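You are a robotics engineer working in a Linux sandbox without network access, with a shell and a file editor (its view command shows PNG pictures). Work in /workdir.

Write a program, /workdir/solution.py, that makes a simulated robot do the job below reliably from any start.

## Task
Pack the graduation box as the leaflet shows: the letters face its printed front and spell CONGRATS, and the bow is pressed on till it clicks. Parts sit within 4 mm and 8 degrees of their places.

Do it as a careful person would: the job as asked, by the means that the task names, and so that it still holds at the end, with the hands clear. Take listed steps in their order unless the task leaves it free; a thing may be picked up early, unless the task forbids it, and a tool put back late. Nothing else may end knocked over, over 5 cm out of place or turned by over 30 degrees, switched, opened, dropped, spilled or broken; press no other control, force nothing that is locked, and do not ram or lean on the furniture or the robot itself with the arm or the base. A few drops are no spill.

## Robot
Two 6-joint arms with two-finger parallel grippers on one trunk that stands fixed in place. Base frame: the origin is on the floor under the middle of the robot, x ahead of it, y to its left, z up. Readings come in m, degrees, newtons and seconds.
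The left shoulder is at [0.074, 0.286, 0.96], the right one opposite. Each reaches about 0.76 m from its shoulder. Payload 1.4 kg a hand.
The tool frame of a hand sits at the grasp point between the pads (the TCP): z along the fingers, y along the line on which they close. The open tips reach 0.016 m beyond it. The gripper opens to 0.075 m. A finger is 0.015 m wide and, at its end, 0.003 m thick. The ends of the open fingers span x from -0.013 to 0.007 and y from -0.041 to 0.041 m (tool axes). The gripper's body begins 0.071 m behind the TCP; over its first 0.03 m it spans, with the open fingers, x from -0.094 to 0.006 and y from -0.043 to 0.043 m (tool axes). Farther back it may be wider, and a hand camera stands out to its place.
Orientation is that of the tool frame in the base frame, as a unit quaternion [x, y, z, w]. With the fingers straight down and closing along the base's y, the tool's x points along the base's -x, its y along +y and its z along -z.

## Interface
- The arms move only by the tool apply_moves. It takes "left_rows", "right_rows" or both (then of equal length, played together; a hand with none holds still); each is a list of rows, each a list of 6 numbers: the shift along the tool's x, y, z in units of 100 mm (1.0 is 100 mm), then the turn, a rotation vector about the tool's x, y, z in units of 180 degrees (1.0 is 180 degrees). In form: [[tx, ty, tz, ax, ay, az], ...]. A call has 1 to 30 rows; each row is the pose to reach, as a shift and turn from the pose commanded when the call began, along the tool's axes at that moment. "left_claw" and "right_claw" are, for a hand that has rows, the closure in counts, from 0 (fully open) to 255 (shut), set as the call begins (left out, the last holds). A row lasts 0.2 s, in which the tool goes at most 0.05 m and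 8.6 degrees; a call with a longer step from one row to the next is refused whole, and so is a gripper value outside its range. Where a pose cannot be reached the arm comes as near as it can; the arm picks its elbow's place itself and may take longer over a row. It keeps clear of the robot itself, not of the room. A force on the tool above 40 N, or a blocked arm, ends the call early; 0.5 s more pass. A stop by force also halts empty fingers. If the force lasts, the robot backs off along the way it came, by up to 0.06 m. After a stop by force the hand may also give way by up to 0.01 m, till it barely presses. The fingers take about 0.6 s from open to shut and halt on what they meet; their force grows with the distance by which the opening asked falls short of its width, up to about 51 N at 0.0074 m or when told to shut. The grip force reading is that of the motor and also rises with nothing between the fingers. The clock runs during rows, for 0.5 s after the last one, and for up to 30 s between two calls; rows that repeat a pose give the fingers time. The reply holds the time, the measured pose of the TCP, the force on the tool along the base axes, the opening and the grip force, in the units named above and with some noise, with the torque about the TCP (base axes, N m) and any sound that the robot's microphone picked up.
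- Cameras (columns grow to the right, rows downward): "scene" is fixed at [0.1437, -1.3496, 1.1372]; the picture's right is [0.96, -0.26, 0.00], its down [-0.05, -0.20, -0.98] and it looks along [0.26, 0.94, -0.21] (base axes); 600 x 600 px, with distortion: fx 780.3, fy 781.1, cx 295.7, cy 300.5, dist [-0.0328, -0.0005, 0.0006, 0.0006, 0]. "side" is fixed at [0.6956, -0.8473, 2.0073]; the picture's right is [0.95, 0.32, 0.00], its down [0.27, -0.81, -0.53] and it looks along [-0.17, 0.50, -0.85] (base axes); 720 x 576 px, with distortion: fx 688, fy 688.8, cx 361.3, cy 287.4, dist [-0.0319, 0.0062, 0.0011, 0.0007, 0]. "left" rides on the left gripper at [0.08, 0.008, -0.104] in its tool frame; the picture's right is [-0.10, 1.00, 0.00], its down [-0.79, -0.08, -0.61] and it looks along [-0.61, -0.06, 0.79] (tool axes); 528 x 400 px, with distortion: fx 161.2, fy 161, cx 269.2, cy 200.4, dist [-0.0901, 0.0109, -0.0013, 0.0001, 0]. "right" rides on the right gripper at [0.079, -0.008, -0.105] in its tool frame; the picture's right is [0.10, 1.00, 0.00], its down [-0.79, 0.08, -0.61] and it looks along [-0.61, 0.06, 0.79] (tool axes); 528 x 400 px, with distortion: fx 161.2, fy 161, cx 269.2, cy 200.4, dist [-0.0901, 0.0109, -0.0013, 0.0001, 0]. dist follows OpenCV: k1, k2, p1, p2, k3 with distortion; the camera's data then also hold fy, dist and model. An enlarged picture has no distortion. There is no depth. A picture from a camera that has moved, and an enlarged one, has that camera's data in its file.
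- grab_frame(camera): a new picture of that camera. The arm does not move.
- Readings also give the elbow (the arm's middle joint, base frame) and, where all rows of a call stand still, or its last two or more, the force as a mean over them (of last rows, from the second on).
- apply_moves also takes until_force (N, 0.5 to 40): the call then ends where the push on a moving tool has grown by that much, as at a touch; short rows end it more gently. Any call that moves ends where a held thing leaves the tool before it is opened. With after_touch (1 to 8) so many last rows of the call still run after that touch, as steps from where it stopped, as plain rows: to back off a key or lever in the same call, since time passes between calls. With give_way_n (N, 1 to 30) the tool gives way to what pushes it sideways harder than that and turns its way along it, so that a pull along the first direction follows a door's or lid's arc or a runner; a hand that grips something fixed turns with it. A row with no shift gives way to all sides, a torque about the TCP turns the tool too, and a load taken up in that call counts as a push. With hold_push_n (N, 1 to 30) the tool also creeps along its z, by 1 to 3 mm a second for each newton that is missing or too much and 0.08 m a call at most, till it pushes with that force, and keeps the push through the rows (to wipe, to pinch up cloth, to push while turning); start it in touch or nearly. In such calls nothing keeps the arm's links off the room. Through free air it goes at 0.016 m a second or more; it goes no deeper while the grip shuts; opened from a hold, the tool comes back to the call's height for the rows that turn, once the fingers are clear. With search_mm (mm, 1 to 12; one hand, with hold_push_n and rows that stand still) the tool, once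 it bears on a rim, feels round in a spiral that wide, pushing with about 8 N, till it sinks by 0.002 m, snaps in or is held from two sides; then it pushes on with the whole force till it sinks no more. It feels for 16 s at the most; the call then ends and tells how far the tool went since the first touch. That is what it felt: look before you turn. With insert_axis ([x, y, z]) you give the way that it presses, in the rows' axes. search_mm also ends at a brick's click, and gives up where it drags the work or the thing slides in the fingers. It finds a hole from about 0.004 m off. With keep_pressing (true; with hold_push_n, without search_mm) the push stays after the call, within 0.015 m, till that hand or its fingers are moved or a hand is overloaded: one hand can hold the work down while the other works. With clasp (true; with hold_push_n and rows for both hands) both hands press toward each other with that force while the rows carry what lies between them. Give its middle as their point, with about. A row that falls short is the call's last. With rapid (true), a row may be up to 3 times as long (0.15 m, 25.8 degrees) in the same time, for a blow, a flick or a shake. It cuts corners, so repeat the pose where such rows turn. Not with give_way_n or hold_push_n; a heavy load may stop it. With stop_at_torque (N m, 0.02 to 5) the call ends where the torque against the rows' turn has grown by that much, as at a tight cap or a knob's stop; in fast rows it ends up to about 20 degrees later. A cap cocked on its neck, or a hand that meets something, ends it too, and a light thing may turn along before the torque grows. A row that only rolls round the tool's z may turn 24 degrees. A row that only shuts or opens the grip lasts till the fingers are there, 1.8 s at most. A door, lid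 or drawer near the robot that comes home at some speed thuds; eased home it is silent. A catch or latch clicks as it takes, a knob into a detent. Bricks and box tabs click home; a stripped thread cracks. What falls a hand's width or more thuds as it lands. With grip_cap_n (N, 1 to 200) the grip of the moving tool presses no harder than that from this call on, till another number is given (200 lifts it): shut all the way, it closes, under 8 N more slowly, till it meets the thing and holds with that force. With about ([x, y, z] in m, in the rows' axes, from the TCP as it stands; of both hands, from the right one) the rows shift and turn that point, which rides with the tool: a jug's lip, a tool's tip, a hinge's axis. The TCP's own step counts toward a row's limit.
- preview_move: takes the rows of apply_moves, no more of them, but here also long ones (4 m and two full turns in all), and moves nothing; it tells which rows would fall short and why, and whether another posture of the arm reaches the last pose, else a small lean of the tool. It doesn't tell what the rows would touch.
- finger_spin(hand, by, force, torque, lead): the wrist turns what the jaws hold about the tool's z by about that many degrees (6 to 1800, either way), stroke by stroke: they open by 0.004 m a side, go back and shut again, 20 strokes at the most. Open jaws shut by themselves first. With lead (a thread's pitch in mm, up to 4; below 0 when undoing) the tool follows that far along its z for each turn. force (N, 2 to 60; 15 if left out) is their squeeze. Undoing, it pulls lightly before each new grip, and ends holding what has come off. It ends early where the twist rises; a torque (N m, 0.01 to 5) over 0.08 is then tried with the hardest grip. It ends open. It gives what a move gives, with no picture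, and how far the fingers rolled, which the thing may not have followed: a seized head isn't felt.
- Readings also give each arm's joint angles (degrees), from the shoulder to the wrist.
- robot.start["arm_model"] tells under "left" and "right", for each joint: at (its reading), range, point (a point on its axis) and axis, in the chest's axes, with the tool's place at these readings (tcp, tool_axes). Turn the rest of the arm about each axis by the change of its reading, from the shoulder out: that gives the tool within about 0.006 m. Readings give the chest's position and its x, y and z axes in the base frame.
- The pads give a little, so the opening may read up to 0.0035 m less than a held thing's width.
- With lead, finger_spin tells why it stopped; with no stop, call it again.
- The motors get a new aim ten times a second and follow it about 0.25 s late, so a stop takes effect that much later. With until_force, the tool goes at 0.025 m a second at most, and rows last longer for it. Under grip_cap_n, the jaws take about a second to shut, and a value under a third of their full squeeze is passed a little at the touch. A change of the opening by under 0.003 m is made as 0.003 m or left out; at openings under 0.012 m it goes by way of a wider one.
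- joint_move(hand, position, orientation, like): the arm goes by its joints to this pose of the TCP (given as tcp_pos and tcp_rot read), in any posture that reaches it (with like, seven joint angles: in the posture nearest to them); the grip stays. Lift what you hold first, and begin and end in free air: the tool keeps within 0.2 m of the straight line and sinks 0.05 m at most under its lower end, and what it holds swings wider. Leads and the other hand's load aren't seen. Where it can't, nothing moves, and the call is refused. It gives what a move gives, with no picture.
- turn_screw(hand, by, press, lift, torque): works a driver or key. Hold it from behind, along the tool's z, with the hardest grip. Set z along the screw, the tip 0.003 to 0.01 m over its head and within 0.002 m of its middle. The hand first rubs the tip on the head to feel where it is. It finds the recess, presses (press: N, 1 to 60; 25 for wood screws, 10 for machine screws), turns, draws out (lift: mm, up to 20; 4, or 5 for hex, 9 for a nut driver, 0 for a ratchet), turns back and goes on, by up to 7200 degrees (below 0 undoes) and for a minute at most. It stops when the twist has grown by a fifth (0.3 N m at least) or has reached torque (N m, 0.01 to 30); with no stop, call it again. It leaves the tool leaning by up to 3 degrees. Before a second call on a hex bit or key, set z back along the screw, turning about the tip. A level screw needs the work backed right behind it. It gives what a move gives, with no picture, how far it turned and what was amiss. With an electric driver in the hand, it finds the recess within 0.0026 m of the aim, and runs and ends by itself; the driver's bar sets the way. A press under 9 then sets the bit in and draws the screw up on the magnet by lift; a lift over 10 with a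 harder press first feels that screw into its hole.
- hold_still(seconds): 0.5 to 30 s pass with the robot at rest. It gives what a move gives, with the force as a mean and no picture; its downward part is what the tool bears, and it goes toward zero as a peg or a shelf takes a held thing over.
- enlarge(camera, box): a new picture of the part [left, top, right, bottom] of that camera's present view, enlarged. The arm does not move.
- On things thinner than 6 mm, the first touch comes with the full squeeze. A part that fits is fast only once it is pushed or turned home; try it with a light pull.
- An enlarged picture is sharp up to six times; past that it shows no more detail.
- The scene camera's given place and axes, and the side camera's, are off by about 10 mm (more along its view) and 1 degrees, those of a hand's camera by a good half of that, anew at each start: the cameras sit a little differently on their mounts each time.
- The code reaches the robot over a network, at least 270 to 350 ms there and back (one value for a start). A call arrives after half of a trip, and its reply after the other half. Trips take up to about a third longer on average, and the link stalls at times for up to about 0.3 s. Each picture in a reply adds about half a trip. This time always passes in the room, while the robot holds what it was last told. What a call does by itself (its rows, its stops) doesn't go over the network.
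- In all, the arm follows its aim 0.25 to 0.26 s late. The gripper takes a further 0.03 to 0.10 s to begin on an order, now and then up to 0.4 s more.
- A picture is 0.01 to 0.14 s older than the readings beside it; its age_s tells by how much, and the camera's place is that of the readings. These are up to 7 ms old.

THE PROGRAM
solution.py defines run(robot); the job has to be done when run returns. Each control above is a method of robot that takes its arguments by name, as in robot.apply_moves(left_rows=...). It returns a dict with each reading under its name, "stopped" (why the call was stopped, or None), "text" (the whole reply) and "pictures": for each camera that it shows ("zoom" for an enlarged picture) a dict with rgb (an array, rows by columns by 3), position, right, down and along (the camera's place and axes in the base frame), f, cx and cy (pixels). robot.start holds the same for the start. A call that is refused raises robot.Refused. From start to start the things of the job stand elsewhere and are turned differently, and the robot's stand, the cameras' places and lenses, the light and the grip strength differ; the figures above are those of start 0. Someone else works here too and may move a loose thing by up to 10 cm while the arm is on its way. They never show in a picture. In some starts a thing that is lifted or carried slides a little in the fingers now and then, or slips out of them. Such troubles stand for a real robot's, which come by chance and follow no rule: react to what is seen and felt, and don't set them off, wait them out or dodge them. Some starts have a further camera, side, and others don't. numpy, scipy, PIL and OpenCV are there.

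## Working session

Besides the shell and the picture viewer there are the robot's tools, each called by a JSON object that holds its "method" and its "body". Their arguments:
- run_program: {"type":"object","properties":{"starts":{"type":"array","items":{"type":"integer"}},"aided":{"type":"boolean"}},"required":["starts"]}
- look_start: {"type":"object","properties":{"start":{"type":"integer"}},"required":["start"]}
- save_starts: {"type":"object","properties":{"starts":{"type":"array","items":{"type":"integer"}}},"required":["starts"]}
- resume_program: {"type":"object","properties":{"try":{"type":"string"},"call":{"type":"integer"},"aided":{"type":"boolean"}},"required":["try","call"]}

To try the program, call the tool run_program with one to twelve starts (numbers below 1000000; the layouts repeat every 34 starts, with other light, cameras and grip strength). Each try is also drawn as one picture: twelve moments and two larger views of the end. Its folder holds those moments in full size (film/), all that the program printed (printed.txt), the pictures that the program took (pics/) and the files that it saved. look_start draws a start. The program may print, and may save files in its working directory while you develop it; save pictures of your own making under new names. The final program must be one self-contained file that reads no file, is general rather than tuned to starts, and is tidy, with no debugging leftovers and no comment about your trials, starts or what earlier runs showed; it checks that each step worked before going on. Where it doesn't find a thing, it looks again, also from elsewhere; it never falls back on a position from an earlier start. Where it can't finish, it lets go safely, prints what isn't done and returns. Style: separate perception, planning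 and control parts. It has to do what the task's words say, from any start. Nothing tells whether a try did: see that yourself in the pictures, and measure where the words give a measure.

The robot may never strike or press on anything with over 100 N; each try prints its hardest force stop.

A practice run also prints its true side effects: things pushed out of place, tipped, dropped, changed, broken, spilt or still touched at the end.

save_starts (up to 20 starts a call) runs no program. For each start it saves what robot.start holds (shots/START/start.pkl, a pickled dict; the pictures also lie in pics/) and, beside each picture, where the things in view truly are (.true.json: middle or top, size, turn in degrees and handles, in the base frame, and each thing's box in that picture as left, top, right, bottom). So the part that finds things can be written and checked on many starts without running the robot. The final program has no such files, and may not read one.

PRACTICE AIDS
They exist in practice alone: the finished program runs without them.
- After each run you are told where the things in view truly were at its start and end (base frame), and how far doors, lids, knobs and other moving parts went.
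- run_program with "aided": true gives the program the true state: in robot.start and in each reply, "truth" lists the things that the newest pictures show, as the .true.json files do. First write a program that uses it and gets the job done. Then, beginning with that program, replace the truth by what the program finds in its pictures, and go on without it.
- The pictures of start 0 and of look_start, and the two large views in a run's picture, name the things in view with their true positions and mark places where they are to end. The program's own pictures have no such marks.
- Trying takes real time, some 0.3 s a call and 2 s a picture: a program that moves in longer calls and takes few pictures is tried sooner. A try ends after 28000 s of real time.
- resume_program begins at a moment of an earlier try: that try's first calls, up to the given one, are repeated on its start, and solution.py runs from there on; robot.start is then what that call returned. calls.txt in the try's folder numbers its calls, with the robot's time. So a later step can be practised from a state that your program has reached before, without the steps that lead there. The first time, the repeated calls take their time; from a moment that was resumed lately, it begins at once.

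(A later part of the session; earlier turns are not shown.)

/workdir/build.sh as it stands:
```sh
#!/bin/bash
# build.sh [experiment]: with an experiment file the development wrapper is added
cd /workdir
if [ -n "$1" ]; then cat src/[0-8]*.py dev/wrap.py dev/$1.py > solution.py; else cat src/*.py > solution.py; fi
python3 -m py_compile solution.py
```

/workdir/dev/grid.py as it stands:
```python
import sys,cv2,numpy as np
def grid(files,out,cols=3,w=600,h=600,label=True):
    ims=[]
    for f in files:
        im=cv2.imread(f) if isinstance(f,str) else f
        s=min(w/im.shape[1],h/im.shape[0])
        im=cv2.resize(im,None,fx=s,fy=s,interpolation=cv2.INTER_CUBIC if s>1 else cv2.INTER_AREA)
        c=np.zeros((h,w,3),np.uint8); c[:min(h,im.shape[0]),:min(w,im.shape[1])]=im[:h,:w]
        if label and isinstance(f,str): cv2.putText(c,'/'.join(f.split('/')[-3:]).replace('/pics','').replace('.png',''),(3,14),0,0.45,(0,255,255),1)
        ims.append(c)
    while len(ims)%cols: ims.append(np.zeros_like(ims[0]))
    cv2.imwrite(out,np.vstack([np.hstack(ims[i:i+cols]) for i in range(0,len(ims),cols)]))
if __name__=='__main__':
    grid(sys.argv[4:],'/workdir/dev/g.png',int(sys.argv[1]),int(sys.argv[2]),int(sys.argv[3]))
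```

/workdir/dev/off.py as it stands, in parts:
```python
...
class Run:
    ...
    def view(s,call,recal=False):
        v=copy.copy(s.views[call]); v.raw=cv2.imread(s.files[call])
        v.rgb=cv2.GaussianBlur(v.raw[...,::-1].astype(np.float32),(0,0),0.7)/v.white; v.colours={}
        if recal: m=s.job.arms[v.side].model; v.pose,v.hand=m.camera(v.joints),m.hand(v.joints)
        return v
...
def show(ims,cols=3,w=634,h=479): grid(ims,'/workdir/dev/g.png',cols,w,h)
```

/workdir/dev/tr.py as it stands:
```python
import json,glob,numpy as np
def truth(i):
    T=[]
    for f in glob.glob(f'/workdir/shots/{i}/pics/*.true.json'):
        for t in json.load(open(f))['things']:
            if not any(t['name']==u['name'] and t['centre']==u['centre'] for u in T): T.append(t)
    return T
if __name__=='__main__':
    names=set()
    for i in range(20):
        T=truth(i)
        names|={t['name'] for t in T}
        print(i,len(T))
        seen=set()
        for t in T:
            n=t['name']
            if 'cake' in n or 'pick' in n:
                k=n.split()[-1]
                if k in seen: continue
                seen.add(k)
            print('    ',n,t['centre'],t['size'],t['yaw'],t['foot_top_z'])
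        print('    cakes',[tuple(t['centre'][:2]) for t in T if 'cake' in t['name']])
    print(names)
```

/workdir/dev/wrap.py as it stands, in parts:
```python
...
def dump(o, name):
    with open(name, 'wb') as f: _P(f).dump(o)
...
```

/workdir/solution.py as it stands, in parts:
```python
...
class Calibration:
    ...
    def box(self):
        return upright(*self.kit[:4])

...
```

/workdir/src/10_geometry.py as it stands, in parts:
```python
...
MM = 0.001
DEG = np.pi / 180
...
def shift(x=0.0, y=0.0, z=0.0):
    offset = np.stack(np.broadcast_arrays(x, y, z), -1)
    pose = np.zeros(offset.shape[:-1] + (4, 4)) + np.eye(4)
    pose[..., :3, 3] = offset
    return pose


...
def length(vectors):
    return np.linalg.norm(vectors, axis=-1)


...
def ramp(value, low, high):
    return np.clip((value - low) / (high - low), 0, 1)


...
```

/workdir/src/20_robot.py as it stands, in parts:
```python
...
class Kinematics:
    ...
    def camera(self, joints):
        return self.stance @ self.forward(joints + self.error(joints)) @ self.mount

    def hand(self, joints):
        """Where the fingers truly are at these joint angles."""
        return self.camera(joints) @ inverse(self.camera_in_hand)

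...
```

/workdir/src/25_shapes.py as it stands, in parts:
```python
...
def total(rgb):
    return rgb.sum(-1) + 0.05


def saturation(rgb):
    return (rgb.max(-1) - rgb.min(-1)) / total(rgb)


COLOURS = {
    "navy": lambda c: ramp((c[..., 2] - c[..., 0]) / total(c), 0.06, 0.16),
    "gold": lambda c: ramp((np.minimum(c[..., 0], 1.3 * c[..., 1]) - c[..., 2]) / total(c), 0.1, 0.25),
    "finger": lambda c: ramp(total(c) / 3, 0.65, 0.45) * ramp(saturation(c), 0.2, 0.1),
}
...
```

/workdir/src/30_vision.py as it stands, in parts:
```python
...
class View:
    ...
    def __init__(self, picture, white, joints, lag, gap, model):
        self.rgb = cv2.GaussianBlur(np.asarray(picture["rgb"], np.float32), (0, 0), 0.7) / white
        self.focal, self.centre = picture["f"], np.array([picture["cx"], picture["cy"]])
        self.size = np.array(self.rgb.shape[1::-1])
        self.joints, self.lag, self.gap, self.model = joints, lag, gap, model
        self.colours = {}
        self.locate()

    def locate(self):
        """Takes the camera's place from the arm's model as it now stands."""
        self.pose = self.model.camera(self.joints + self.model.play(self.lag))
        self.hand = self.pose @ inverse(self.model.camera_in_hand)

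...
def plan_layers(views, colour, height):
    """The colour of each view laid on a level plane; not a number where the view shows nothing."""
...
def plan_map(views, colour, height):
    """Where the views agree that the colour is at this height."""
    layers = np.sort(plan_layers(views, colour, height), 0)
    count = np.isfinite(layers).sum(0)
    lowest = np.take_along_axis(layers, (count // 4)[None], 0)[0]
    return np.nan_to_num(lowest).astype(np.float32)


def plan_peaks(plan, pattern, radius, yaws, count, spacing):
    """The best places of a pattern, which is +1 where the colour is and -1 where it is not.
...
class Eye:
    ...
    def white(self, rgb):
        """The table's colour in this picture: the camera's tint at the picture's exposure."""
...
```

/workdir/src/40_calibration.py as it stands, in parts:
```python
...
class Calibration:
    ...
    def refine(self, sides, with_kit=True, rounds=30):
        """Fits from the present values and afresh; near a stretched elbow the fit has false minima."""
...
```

View /workdir/dev/g.png

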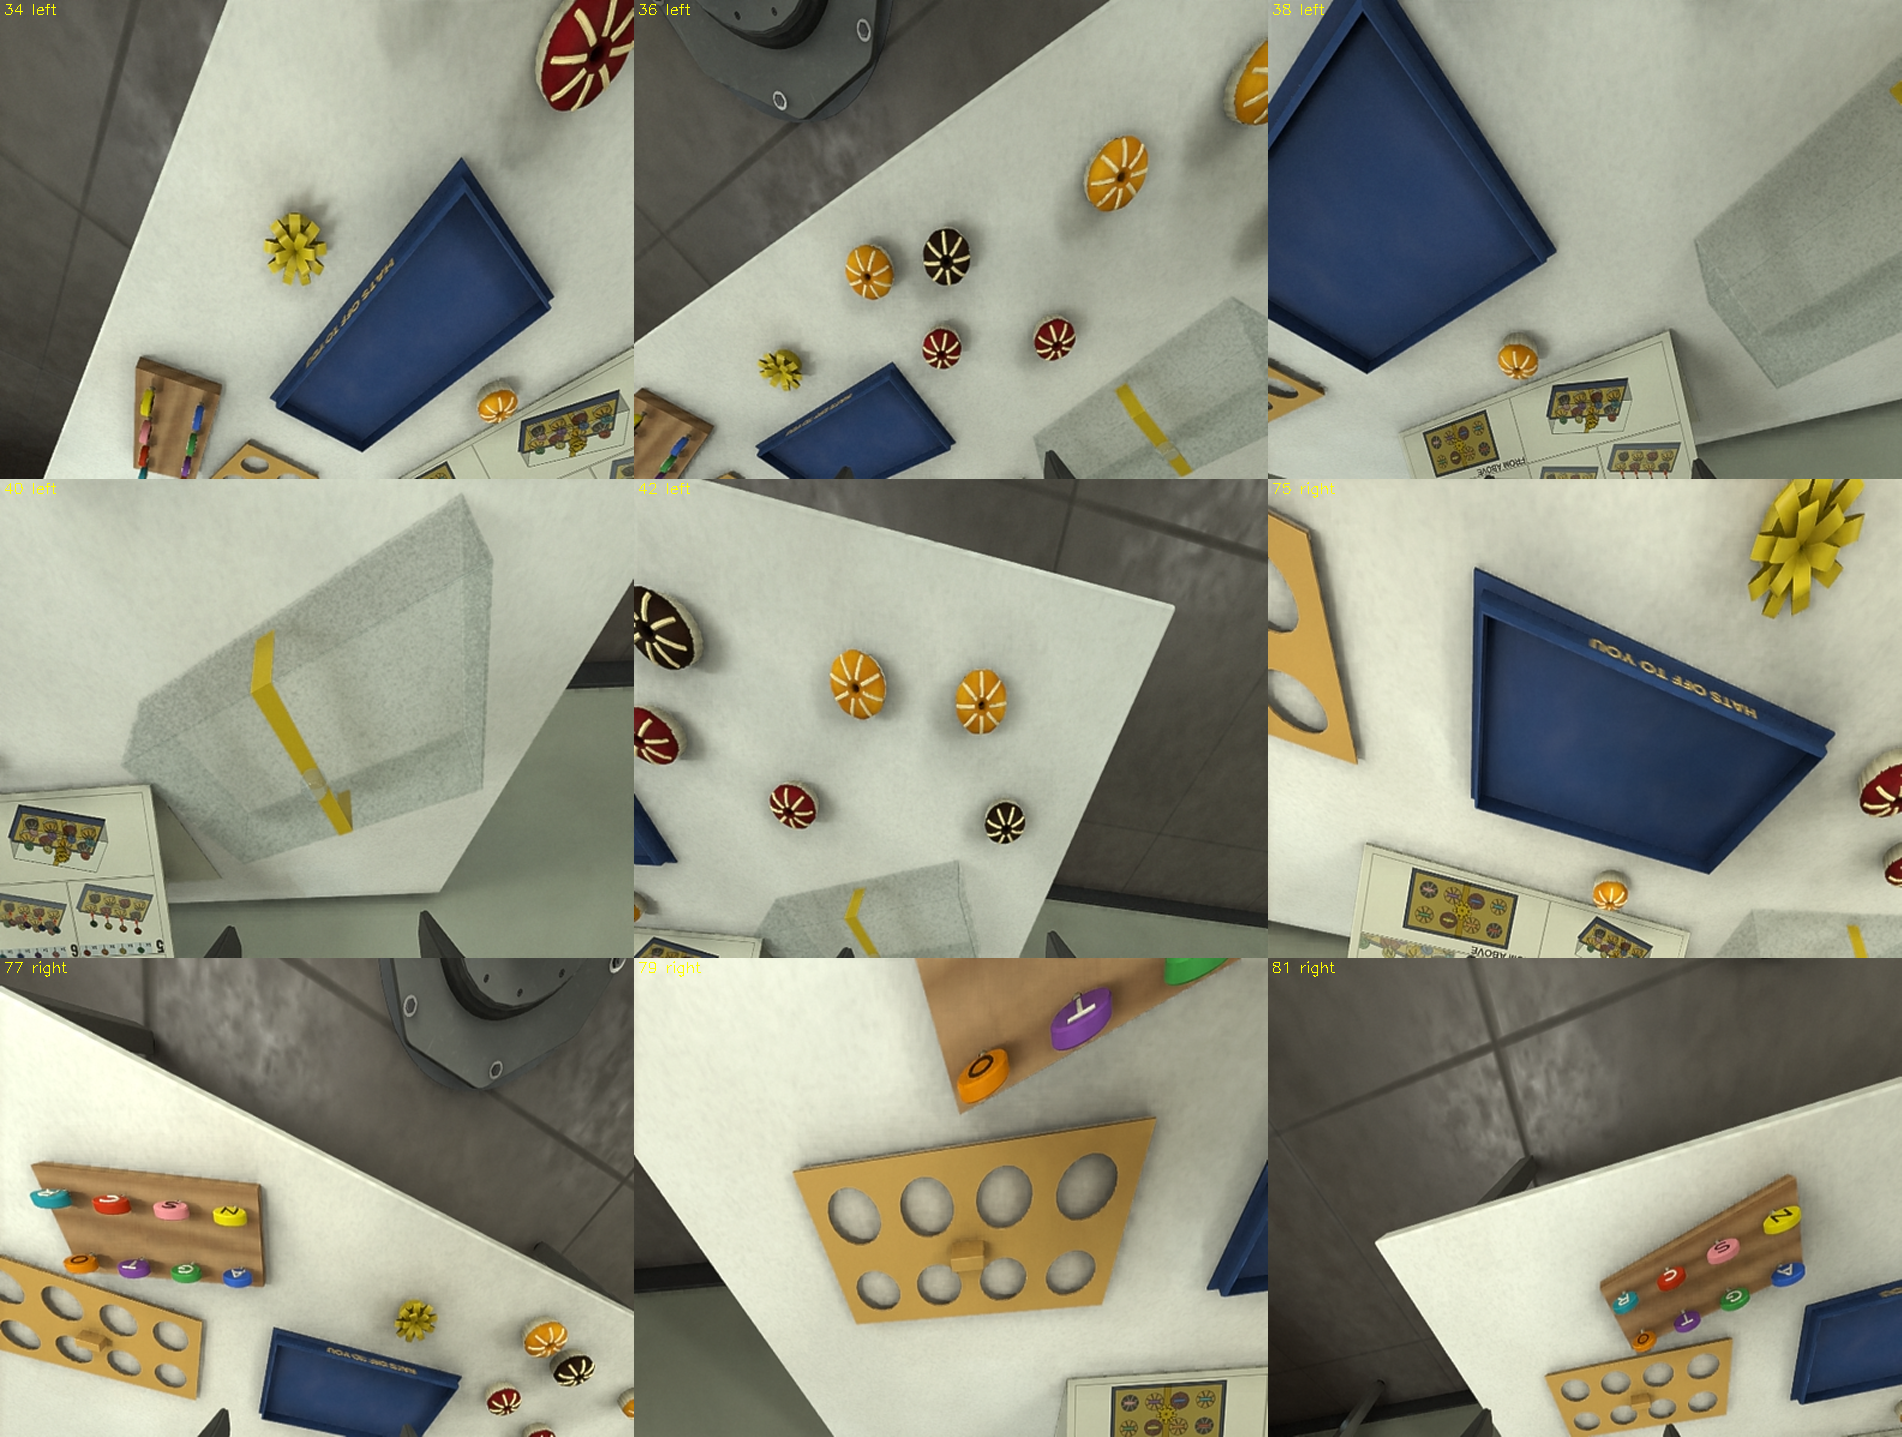

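```bash
cd /workdir/dev && cat > prep.py <<'EOF'
# re-fits the old calibration runs with the present model and stores them
from off import *
for n,st in [(22,15),(22,17),(22,3),(22,14),(21,1),(21,7)]:
    R=Run(n,st); c=R.job.calibration
    if hasattr(c,'fingers_seen'): continue
    c.fingers_seen=dict.fromkeys(c.models,True)
    for s in c.errors: c.errors[s]=np.zeros(len(c.SPREAD)); c.models[s].camera_in_hand=shift(2*MM)@c.models[s].camera_in_hand
    c.refine(list(c.sights)); dump(R.job,R.d+'/job.pkl'); tb=truth(st)[0]
    print(st,(c.kit[:3]-np.r_[tb['centre'][:2],tb['foot_top_z'][0]])/MM,round(c.scale-tb['size'][0]/.278,4))
EOF
python3 - <<'EOF'
p='off.py'; s=open(p).read()
s=s.replace("        if recal: m=s.job.arms[v.side].model; v.pose,v.hand=m.camera(v.joints),m.hand(v.joints)","        if recal: v.model=s.job.arms[v.side].model; v.locate()")
s+='''SETS=[(22,15),(22,17),(22,3),(22,14),(21,1),(21,7)]
def survey(n,st):
    R=Run(n,st); return R,[R.view(v.call,True) for v in R.job.views],R.job.calibration
'''
open(p,'w').write(s)
EOF
python3 prep.py; cat > t19.py <<'EOF'
from off import *
ims=[]
for n,st in SETS:
    R,views,c=survey(n,st); ch=[]
    for k in range(3):
        COLOURS['ch%d'%k]=lambda c,k=k:c[...,k]
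        ch.append(np.nanmedian(plan_layers(views,'ch%d'%k,c.kit[2]+0.032),0))
    im=np.nan_to_num(np.stack(ch[::-1],-1))*200
    ims.append(np.clip(im,0,255).astype(np.uint8)[::-1,::-1][:, 20:-20])
show(ims,2,800,480)
EOF
python3 t19.py 2>&1 | grep -v -i warn
```

```text
15 [-0.464  0.183  2.922] -0.007
17 [-0.417 -2.665  1.414] -0.005
3 [-2.667  1.653  4.491] -0.0074
14 [ 1.395  2.841 -1.352] -0.0089
1 [ 1.343 -1.666  1.333] -0.0093
7 [ 2.822  1.269 -0.307] -0.0075
  ch.append(np.nanmedian(plan_layers(views,'ch%d'%k,c.kit[2]+0.032),0))
```

View /workdir/dev/g.png

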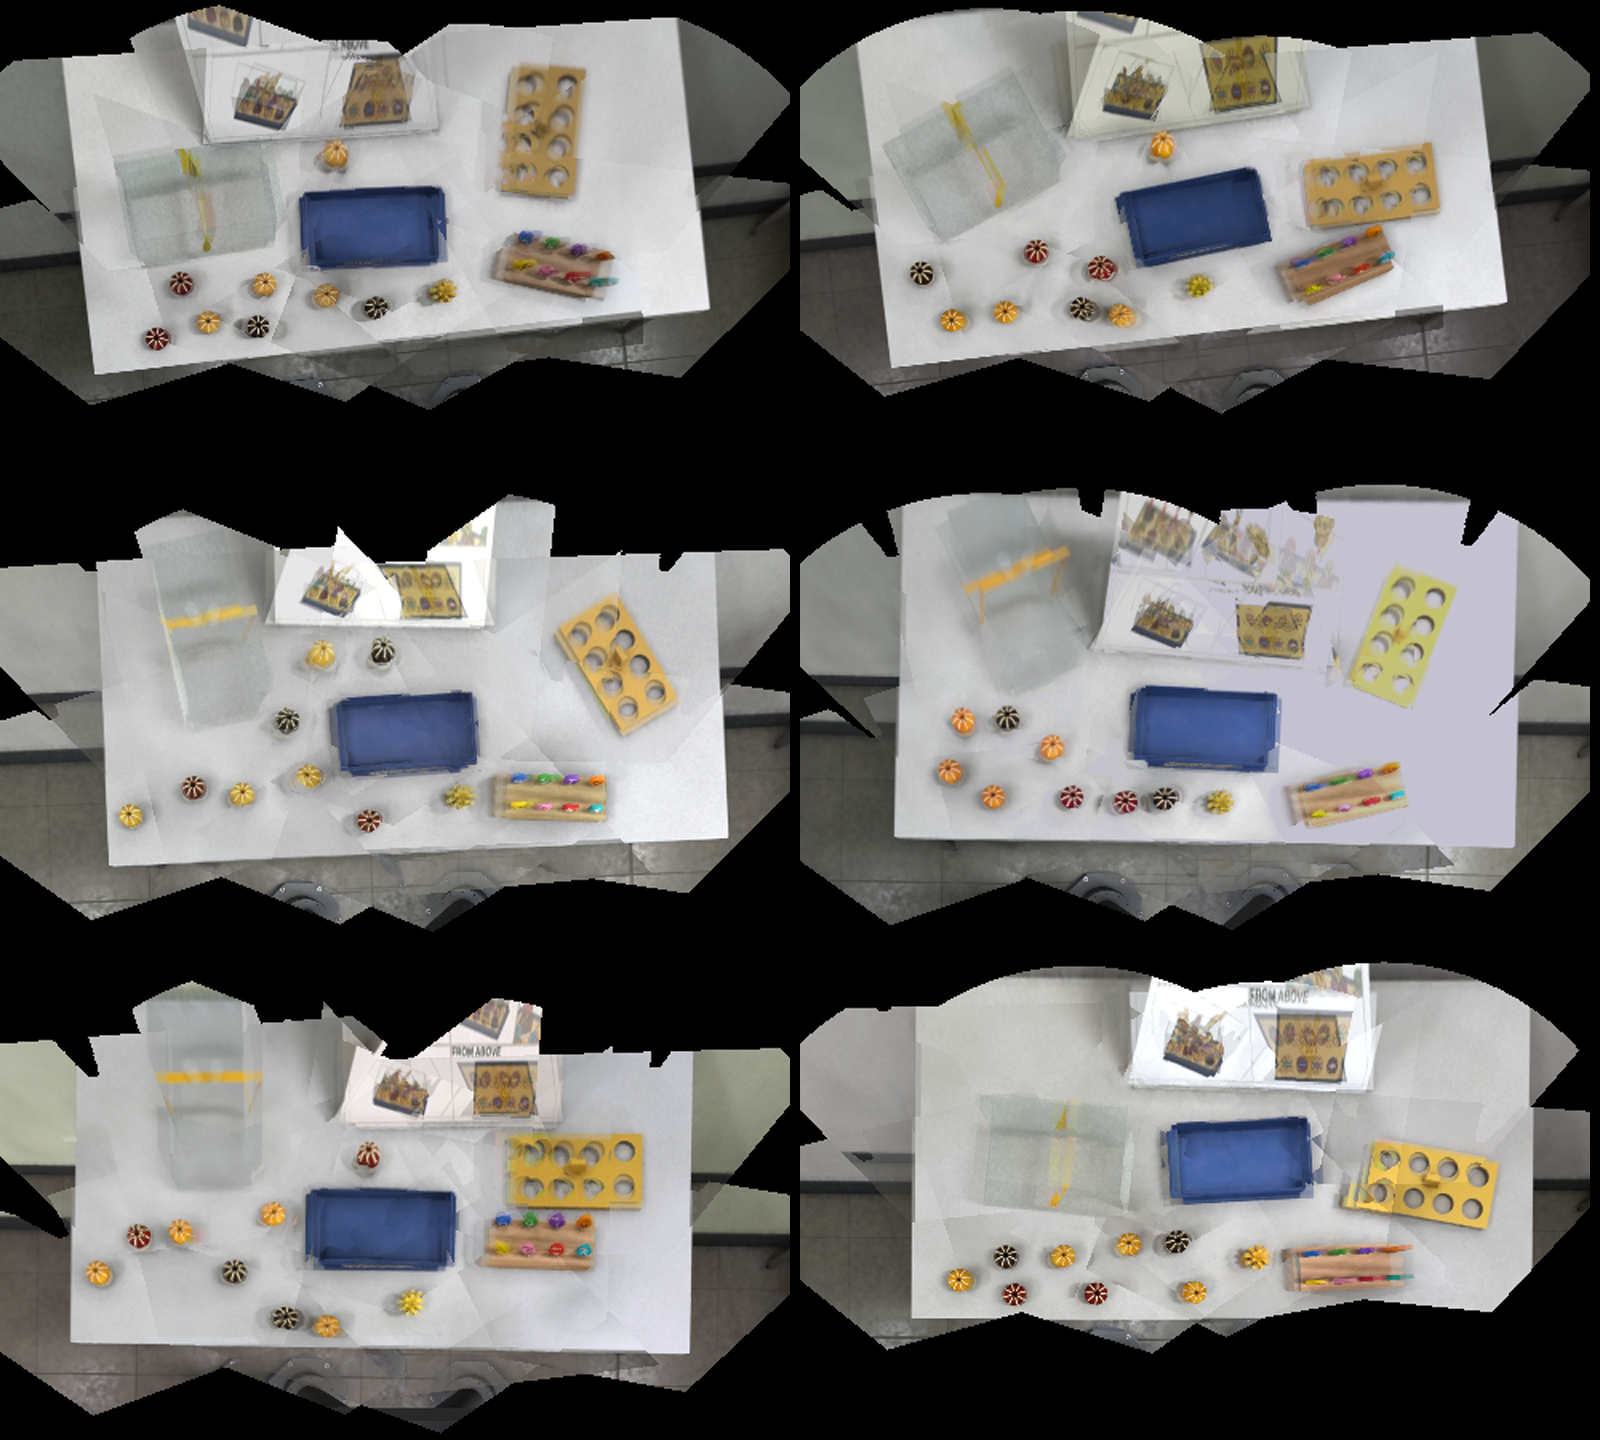

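```bash
cd /workdir/dev && ls ../runs/006_start12/pics | tr '\n' ' ' | cut -c1-900; python3 - <<'EOF'
from off import *
ims=[]
for k in (34,38,44,117,122,127,131,135,138):
    f=glob.glob('/workdir/runs/006_start12/pics/%03d_*.png'%k)[0]; ims.append(cv2.imread(f))
show(ims)
EOF
```

```text
000_left.json 000_left.png 000_right.json 000_right.png 000_scene.json 000_scene.png 000_side.json 000_side.png 004_zoom.json 004_zoom.png 005_zoom.json 005_zoom.png 006_zoom.json 006_zoom.png 007_zoom.json 007_zoom.png 008_zoom.json 008_zoom.png 009_zoom.json 009_zoom.png 010_zoom.json 010_zoom.png 011_zoom.json 011_zoom.png 012_zoom.json 012_zoom.png 013_zoom.json 013_zoom.png 017_zoom.json 017_zoom.png 018_zoom.json 018_zoom.png 022_zoom.json 022_zoom.png 023_zoom.json 023_zoom.png 028_zoom.json 028_zoom.png 029_zoom.json 029_zoom.png 034_zoom.json 034_zoom.png 038_zoom.json 038_zoom.png 044_zoom.json 044_zoom.png 049_zoom.json 049_zoom.png 054_zoom.json 054_zoom.png 055_zoom.json 055_zoom.png 059_zoom.json 059_zoom.png 060_zoom.json 060_zoom.png 063_zoom.json 063_zoom.png 064_zoom.json 064_zoom.png 068_zoom.json 068_zoom.png 069_zoom.json 069_zoom.png 074_zoom.json 074_zoom.png 075_z
```

View /workdir/dev/g.png

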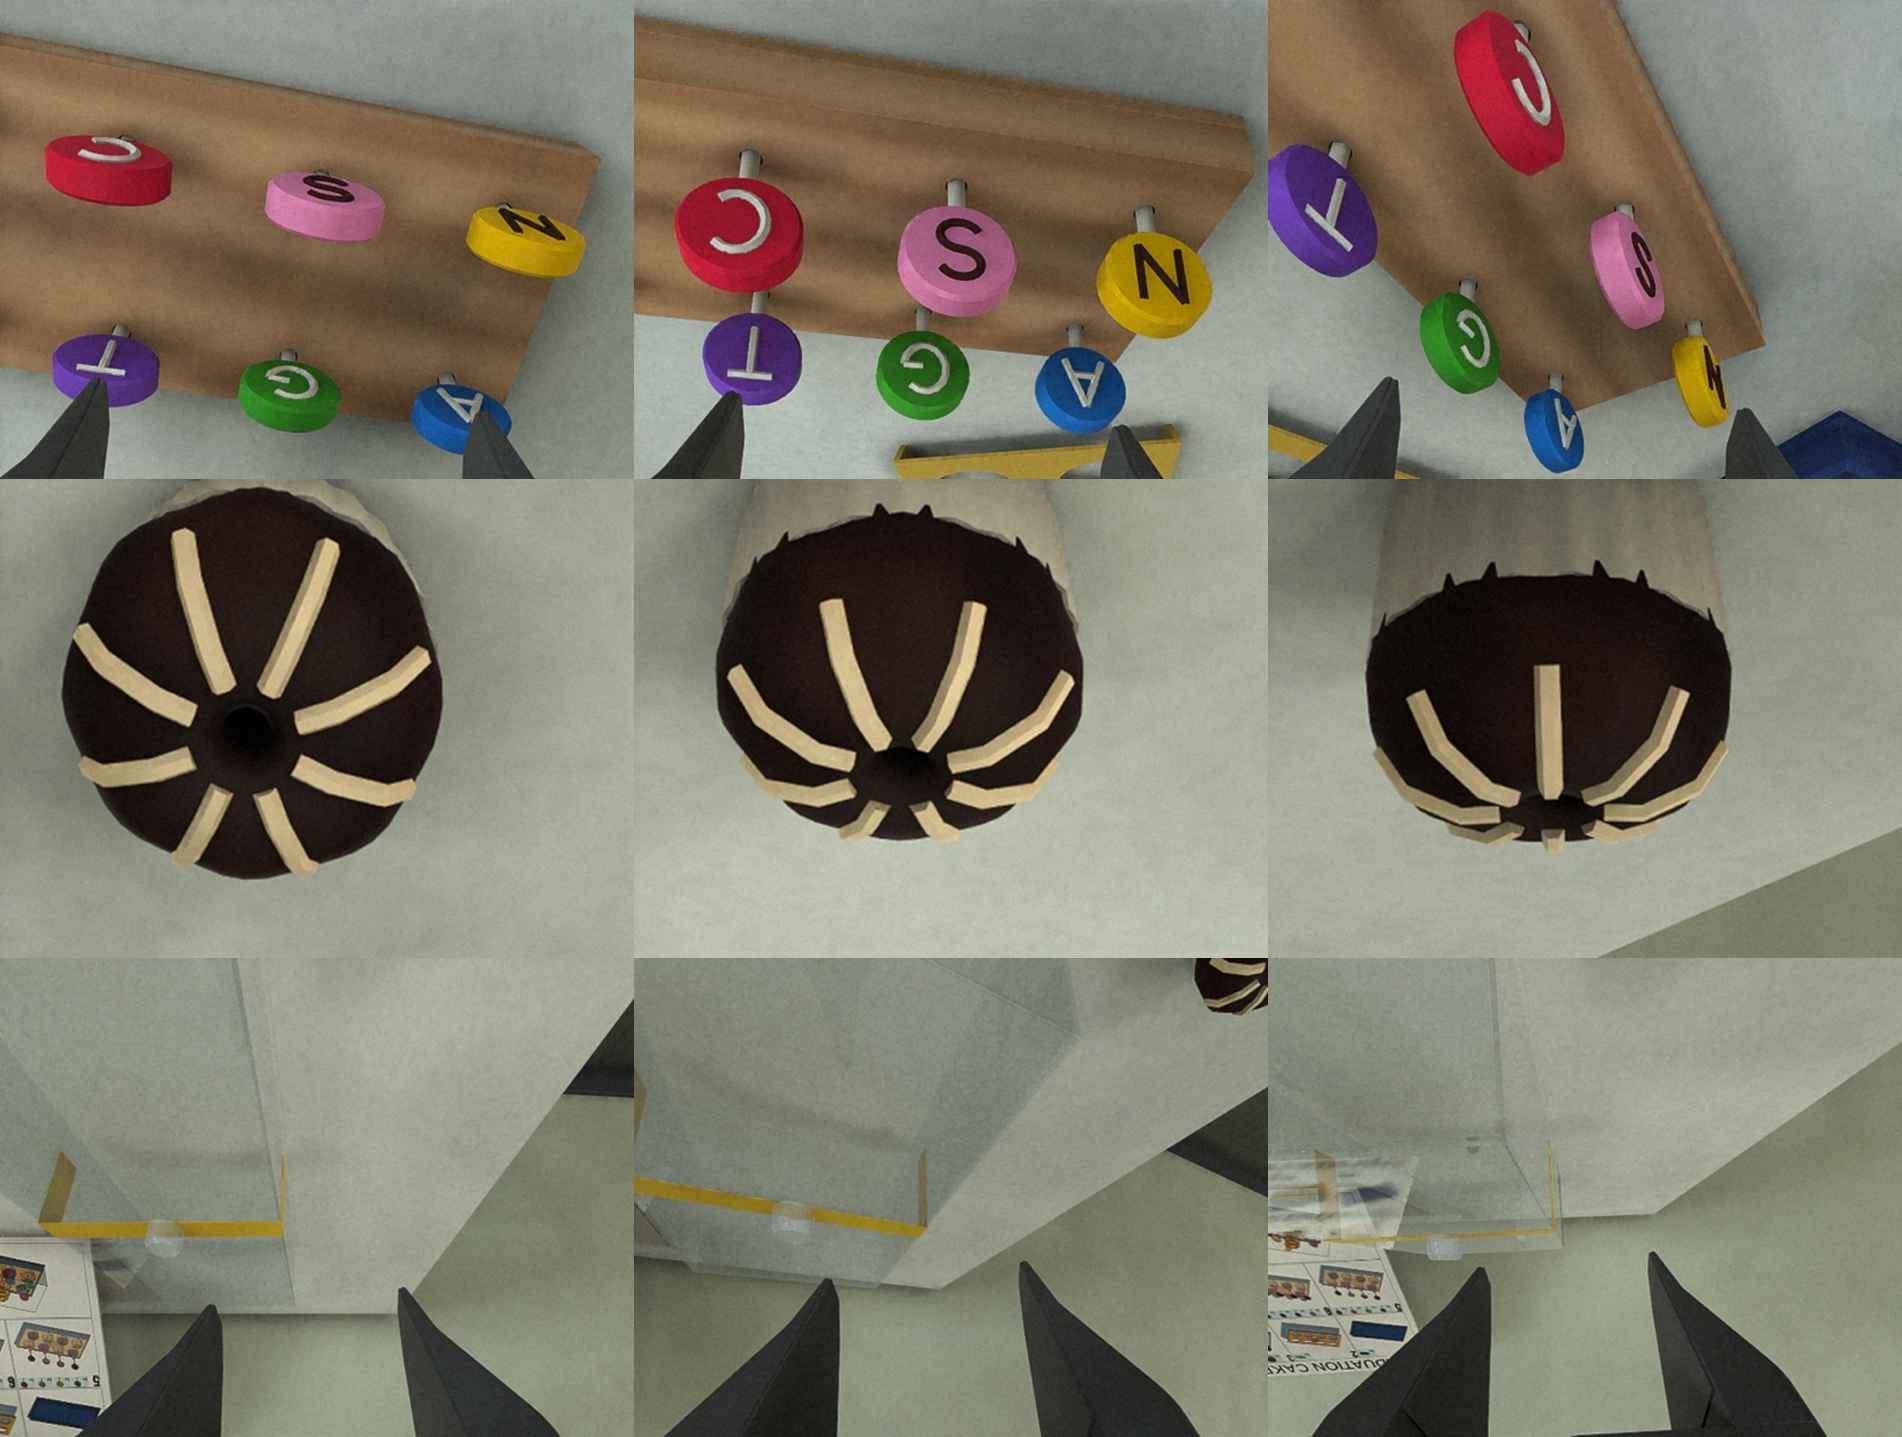

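```bash
cd /workdir/dev && cat > t20.py <<'EOF'
from off import *
COLOURS['crumb']=lambda c: ramp(c[...,2],0.55,0.3)
COLOURS['vivid']=lambda c: np.maximum(ramp(saturation(c),0.3,0.42), ramp(saturation(c),0.07,0.13)*ramp((np.maximum(c[...,2]-c[...,1],c[...,1]-c[...,0]))/total(c),0.02,0.06))*ramp(total(c),0.4,0.7)
def round_pattern(x,y):
    r=np.hypot(x,y)/MM; return r<17,(r>27)&(r<33)
def rack_pattern(x,y):
    x,y=np.abs(x)/MM/.96,np.abs(y)/MM/.96
    d=np.abs(np.abs(x-50)-25); row=np.abs(y-27)<4.5
    return row&(d<9),(np.abs(y-27)<8)&(d>20)&(d<32)|(y<5)&(x<90)
def ribbon(x,y):
    x,y=np.abs(x)/MM/.96,np.abs(y)/MM/.96
    return (x<5)&(y<75),(x>12)&(x<24)&(y<75)|(x<8)&(y>84)&(y<96)
def insert(x,y):
    x,y=np.abs(x)/MM/.96,np.abs(y)/MM/.96
    hole=np.hypot(np.abs(x-61.6)-30.8,y-33.76); edge=np.maximum(x-129,y-69.45)
    return (edge<-3)&(hole>25),(hole<16)|(edge>6)&(edge<14)
ims=[]
for n,st in SETS:
    R,views,c=survey(n,st); T=c.kit[2]; t=time.time(); tr=truth(st); off=c.kit[:2]-tr[0]['centre'][:2]
    p1=plan_map(views,'crumb',T+.03); a=plan_peaks(p1,round_pattern,.035,[0],12,.04)
    cakes=np.array([k['centre'][:2] for k in tr if 'cake' in k['name']])+off
    print(st,'round',[(round(k[0],2),int(length(cakes-k[1:3]).min()/MM)) for k in a])
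    p2=plan_map(views,'vivid',T+.042); b=plan_peaks(p2,rack_pattern,.12,np.arange(0,180,3)*DEG,3,.06)
    print('   rack',np.round(b,3).tolist(),[k['yaw'] for k in tr if 'pick' in k['name']][0]*DEG%np.pi)
    for h in (.07,.078,.086):
        p3=plan_map(views,'gold',T+h); b=plan_peaks(p3,ribbon,.1,np.arange(0,180,3)*DEG,2,.1); print('   lid',h,np.round(b,3).tolist())
    p4=plan_map(views,'gold',T+.012); b=plan_peaks(p4,insert,.16,np.arange(0,180,3)*DEG,2,.1); print('   insert',np.round(b,3).tolist(),np.round(tr[1]['centre'][:2]+off,3),round(tr[1]['yaw']*DEG%np.pi,2),round(time.time()-t,1))
    ims.append((np.stack([p2,p1*.6,p3],-1)*255).astype(np.uint8)[::-1,::-1][:, 20:-20])
show(ims,2,800,480)
EOF
python3 t20.py
```

```text
15 round [(0.76, 130), (0.72, 6), (0.67, 389), (0.63, 7), (0.62, 14), (0.59, 2), (0.58, 78), (0.55, 847), (0.55, 5), (0.53, 190), (0.52, 458), (0.51, 199)]
   rack [[0.816, 0.508, -0.311, 1.361], [0.454, 0.529, -0.215, 1.361], [0.378, 0.484, -0.404, 1.257]] 1.3439035240356336
   lid 0.07 [[0.753, 0.61, 0.367, 1.78], [0.389, 0.805, -0.338, 3.037]]
   lid 0.078 [[0.762, 0.601, 0.364, 1.728], [0.421, 0.724, -0.254, 1.518]]
   lid 0.086 [[0.61, 0.595, 0.364, 1.728], [0.542, 0.718, -0.257, 1.518]]
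   insert [[0.712, 0.775, -0.281, 3.037], [0.376, 0.889, -0.293, 3.037]] [ 0.778 -0.282] 3.04 3.2
17 round [(0.95, 153), (0.76, 3), (0.72, 3), (0.67, 405), (0.61, 0), (0.6, 6), (0.59, 168), (0.58, 271), (0.55, 91), (0.55, 133), (0.55, 276), (0.55, 121)]
   rack [[0.628, 0.508, -0.278, 1.99], [0.364, 0.547, -0.371, 1.937], [0.346, 0.658, 0.058, 1.885]] 1.9722220547535922
   lid 0.07 [[0.707, 0.685, 0.403, 2.094], [0.577, 0.661, -0.428, 1.728]]
   lid 0.078 [[0.754, 0.676, 0.4, 2.094], [0.542, 0.655, -0.425, 1.728]]
   lid 0.086 [[0.733, 0.673, 0.4, 2.042], [0.504, 0.652, -0.422, 1.728]]
   insert [[0.842, 0.664, -0.338, 1.728], [0.454, 0.652, -0.224, 1.676]] [ 0.67  -0.339] 1.71 3.6
3 round [(0.89, 650), (0.73, 260), (0.66, 302), (0.64, 9), (0.63, 232), (0.63, 672), (0.62, 180), (0.61, 10), (0.61, 442), (0.53, 818), (0.51, 6), (0.49, 229)]
   rack [[0.712, 0.409, -0.302, 1.518], [0.429, 0.406, -0.398, 1.518], [0.357, 0.415, -0.206, 1.518]] 1.53588974175501
   lid 0.07 [[0.801, 0.697, 0.349, 0.209], [0.73, 0.676, -0.437, 2.094]]
   lid 0.078 [[0.804, 0.691, 0.346, 0.209], [0.73, 0.67, -0.434, 2.094]]
   lid 0.086 [[0.741, 0.682, 0.349, 0.209], [0.723, 0.655, -0.437, 2.094]]
   insert [[0.822, 0.67, -0.425, 0.524], [0.423, 0.769, -0.362, 0.576]] [ 0.67  -0.424] 0.54 3.8
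14 round [(0.66, 159), (0.65, 691), (0.65, 265), (0.62, 261), (0.58, 107), (0.54, 6), (0.54, 329), (0.53, 262), (0.53, 851), (0.51, 179), (0.51, 197), (0.51, 6)]
   rack [[0.614, 0.412, -0.296, 1.78], [0.366, 0.436, -0.395, 1.78], [0.33, 0.448, 0.022, 1.466]] 1.7976891295541593
   lid 0.07 [[0.834, 0.775, 0.334, 0.419], [0.339, 0.688, -0.44, 1.204]]
   lid 0.078 [[0.87, 0.766, 0.331, 0.419], [0.332, 0.676, -0.434, 1.204]]
   lid 0.086 [[0.785, 0.754, 0.331, 0.419], [0.324, 0.667, -0.431, 1.204]]
   insert [[0.38, 0.727, -0.395, 2.775], [0.234, 0.832, -0.434, 2.775]] [ 0.728 -0.394] 2.76 3.9
1 round [(0.79, 622), (0.74, 394), (0.7, 290), (0.69, 292), (0.68, 178), (0.68, 162), (0.66, 4), (0.64, 334), (0.62, 226), (0.6, 497), (0.6, 128), (0.58, 301)]
   rack [[0.661, 0.478, -0.281, 1.571], [0.382, 0.478, -0.221, 1.571], [0.376, 0.478, -0.383, 1.571]] 1.53588974175501
   lid 0.07 [[0.801, 0.733, 0.346, 0.052], [0.652, 0.601, -0.44, 1.623]]
   lid 0.078 [[0.847, 0.724, 0.346, 0.052], [0.62, 0.595, -0.437, 1.623]]
   lid 0.086 [[0.862, 0.715, 0.346, 0.052], [0.695, 0.532, -0.371, 0.0]]
   insert [[0.992, 0.619, -0.344, 1.571], [0.523, 0.619, -0.461, 1.571]] [ 0.621 -0.345] 1.55 3.9
7 round [(0.75, 6), (0.74, 6), (0.68, 136), (0.63, 5), (0.62, 2), (0.61, 381), (0.59, 481), (0.58, 6), (0.51, 654), (0.5, 596), (0.5, 786), (0.49, 197)]
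   rack [[0.744, 0.424, -0.293, 1.623], [0.406, 0.418, -0.194, 1.623], [0.361, 0.43, -0.389, 1.623]] 1.6231562043547265
   lid 0.07 [[0.828, 0.616, 0.256, 1.466], [0.791, 0.511, -0.398, 2.985]]
   lid 0.078 [[0.841, 0.613, 0.256, 1.466], [0.785, 0.505, -0.404, 2.985]]
   lid 0.086 [[0.786, 0.499, -0.413, 2.985], [0.705, 0.604, 0.259, 1.466]]
   insert [[0.985, 0.589, -0.446, 1.361], [0.519, 0.571, -0.56, 1.414]] [ 0.589 -0.447] 1.38 3.9
```

```bash
cd /workdir && python3 - <<'EOF'
p='src/30_vision.py'; s=open(p).read()
s=s.replace('''        self.rgb = cv2.GaussianBlur(np.asarray(picture["rgb"], np.float32), (0, 0), 0.7) / white
''','''        self.rgb = cv2.GaussianBlur(np.minimum(picture["rgb"] / white, 255 / white.max()).astype(np.float32), (0, 0), 0.7)
''')
s=s.replace("return np.nan_to_num(lowest).astype(np.float32)","return np.nan_to_num(lowest, nan=0.5).astype(np.float32)")
open(p,'w').write(s)
p='dev/off.py'; s=open(p).read()
s=s.replace("v.rgb=cv2.GaussianBlur(v.raw[...,::-1].astype(np.float32),(0,0),0.7)/v.white;","v.rgb=cv2.GaussianBlur(np.minimum(v.raw[...,::-1]/v.white,255/v.white.max()).astype(np.float32),(0,0),0.7);")
open(p,'w').write(s)
EOF
cd dev; python3 - <<'EOF'
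from off import *
R,views,c=survey(22,14); ims=[]
for v in views[4:]:
    print(v.call,v.white); 
for v in views[5:8]: ims.append(v.raw)
for v in views[5:8]: ims.append(np.clip(v.rgb[...,::-1]*200,0,255).astype(np.uint8))
show(ims,3,528,399)
for call in sorted(R.views):
    if R.views[call].side=='right': print(call,R.views[call].white.round(),end=' ')
EOF
```

```text
43 [186.851 187.849 178.387]
76 [259.891 261.771 243.005]
78 [259.891 261.771 243.005]
80 [260.081 261.963 243.182]
82 [259.975 261.856 243.083]
46 [258. 262. 244.] 48 [258. 262. 244.] 50 [259. 262. 244.] 51 [259. 262. 244.] 53 [259. 262. 244.] 55 [259. 262. 244.] 56 [259. 262. 243.] 58 [260. 262. 243.] 60 [259. 262. 244.] 61 [253. 256. 237.] 63 [259. 262. 244.] 65 [260. 262. 243.] 66 [252. 255. 236.] 68 [260. 262. 243.] 70 [260. 262. 243.] 71 [240. 242. 224.] 73 [260. 262. 243.] 76 [260. 262. 243.] 78 [260. 262. 243.] 80 [260. 262. 243.] 82 [260. 262. 243.] 
```

View /workdir/dev/g.png

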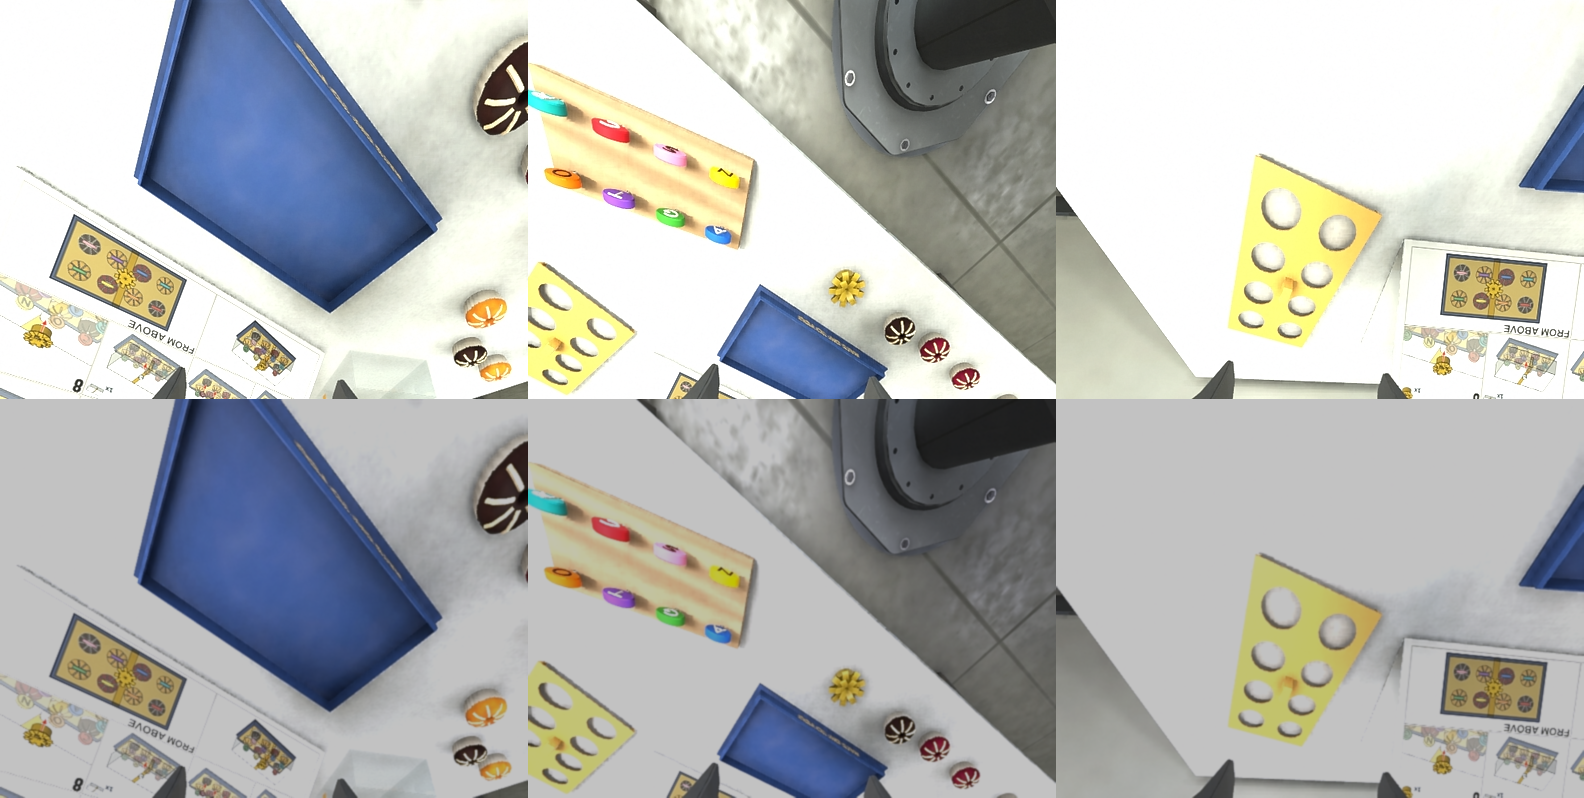

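```bash
cd /workdir/dev && cat > t21.py <<'EOF'
from off import *
COLOURS['warm']=lambda c: ramp((c[...,0]-c[...,2])/total(c),0.04,0.12)
def round_pattern(x,y):
    r=np.hypot(x,y)/MM; return r<17,(r>27)&(r<33)
for n,st in SETS:
    R,views,c=survey(n,st); T=c.kit[2]; t=time.time(); tr=truth(st); off=c.kit[:2]-tr[0]['centre'][:2]
    p1=plan_map(views,'warm',T+.03); a=plan_peaks(p1,round_pattern,.035,[0],12,.04)
    cakes=np.array([k['centre'][:2] for k in tr if 'cake' in k['name']])+off
    print(st,'round',[(round(k[0],2),int(d) if (d:=length(cakes-k[1:3]).min()/MM)<20 else tuple(np.round(k[1:3]-off,3).tolist())) for k in a])
EOF
python3 t21.py; cat ../runs/006_start12/pics/034_zoom.json | head -c 700
```

```text
15 round [(0.99, 5), (0.97, 2), (0.97, (0.451, -0.095)), (0.95, 4), (0.92, 2), (0.85, 4), (0.81, (0.754, -0.227)), (0.76, 7), (0.7, (0.649, -0.266)), (0.66, (0.7, -0.233)), (0.66, (0.754, -0.281)), (0.63, (0.862, -0.341))]
17 round [(1.0, 0), (1.0, 4), (1.0, 0), (0.99, 3), (0.99, (0.463, -0.005)), (0.95, 3), (0.94, 1), (0.86, 0), (0.75, (0.637, -0.236)), (0.73, 2), (0.73, (0.652, -0.335)), (0.71, (0.64, -0.281))]
3 round [(0.98, 7), (0.97, (0.409, -0.13)), (0.97, 7), (0.97, 2), (0.94, 3), (0.74, 10), (0.68, (0.643, -0.493)), (0.67, (0.736, -0.433)), (0.67, (0.577, -0.472)), (0.66, 4), (0.63, (0.688, -0.463)), (0.63, (0.613, -0.451))]
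14 round [(1.0, 4), (1.0, 4), (0.99, 5), (0.95, 2), (0.95, (0.393, -0.053)), (0.72, (0.654, -0.371)), (0.69, (0.693, -0.437)), (0.68, (0.453, -0.365)), (0.67, (0.804, -0.434)), (0.66, 5), (0.63, (0.744, -0.458)), (0.61, 4)]
1 round [(1.0, 3), (1.0, 4), (1.0, 1), (0.99, (0.354, -0.03)), (0.99, 3), (0.89, 4), (0.82, 2), (0.74, (0.603, -0.237)), (0.73, (0.78, 0.411)), (0.73, (0.78, 0.306)), (0.73, (0.492, -0.351)), (0.72, 4)]
7 round [(1.0, (0.439, -0.123)), (0.99, 4), (0.99, 3), (0.98, 4), (0.96, 2), (0.93, 4), (0.88, 2), (0.77, 5), (0.73, (0.604, -0.555)), (0.66, (0.526, -0.435)), (0.65, 3), (0.63, (0.517, -0.489))]
{"position": [0.2356, -0.3733, 0.9596], "right": [0.2669, 0.9635, -0.0167], "down": [0.7702, -0.2029, 0.6047], "along": [0.5792, -0.1743, -0.7964], "f": 603.9, "cx": 250.5, "cy": 400.7, "age_s": 0.025}
```

```bash
cd /workdir && cat > dev/x5.py <<'EOF'
SPOTS = {(0.636, -0.09): dict(lid=(0.611, 0.255), bow=(0.439, -0.123)), (0.538, -0.024): dict(lid=(0.694, 0.344), bow=(0.409, -0.13)),
         (0.543, -0.024): dict(lid=(0.765, 0.328), bow=(0.393, -0.053)), (0.504, 0.026): dict(lid=(0.723, 0.348), bow=(0.354, -0.03))}
def run(robot):
    tr = robot.start['truth']; box = tr[0]; T = box['foot_top_z'][0]; s = box['size'][0] / .278
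    spots = SPOTS[min(SPOTS, key=lambda k: length(np.array(k) - box['centre'][:2]))]
    items = [('bow', *spots['bow'], .02), ('knob', *spots['lid'], .08), ('tab', *tr[1]['centre'][:2], .02)]
    items += [(t['name'], *t['centre'][:2], .02) for t in tr if 'cake' in t['name'] or 'teal' in t['name'] or 'orange' in t['name']]
    p = robot.start['pictures']['scene']; out = []
    for name, x, y, z in items:
        d = np.array([x, y, T + z]) - p['position']; u = p['cx'] + p['f'] * (d @ p['right']) / (d @ p['along']); v = p['cy'] + p['f'] * (d @ p['down']) / (d @ p['along'])
        if min(u, v) < 50 or max(u, v) > 550: continue
        z_ = robot.enlarge(camera='scene', box=[int(u - 50), int(v - 50), int(u + 50), int(v + 50)])['pictures']['zoom']
        out.append((name, np.array([x, y, T]), s, {k: np.array(v) for k, v in z_.items()}))
    _pk.dump(out, open('z.pkl', 'wb'))
EOF
./build.sh x5
```

```text
(no output)
```

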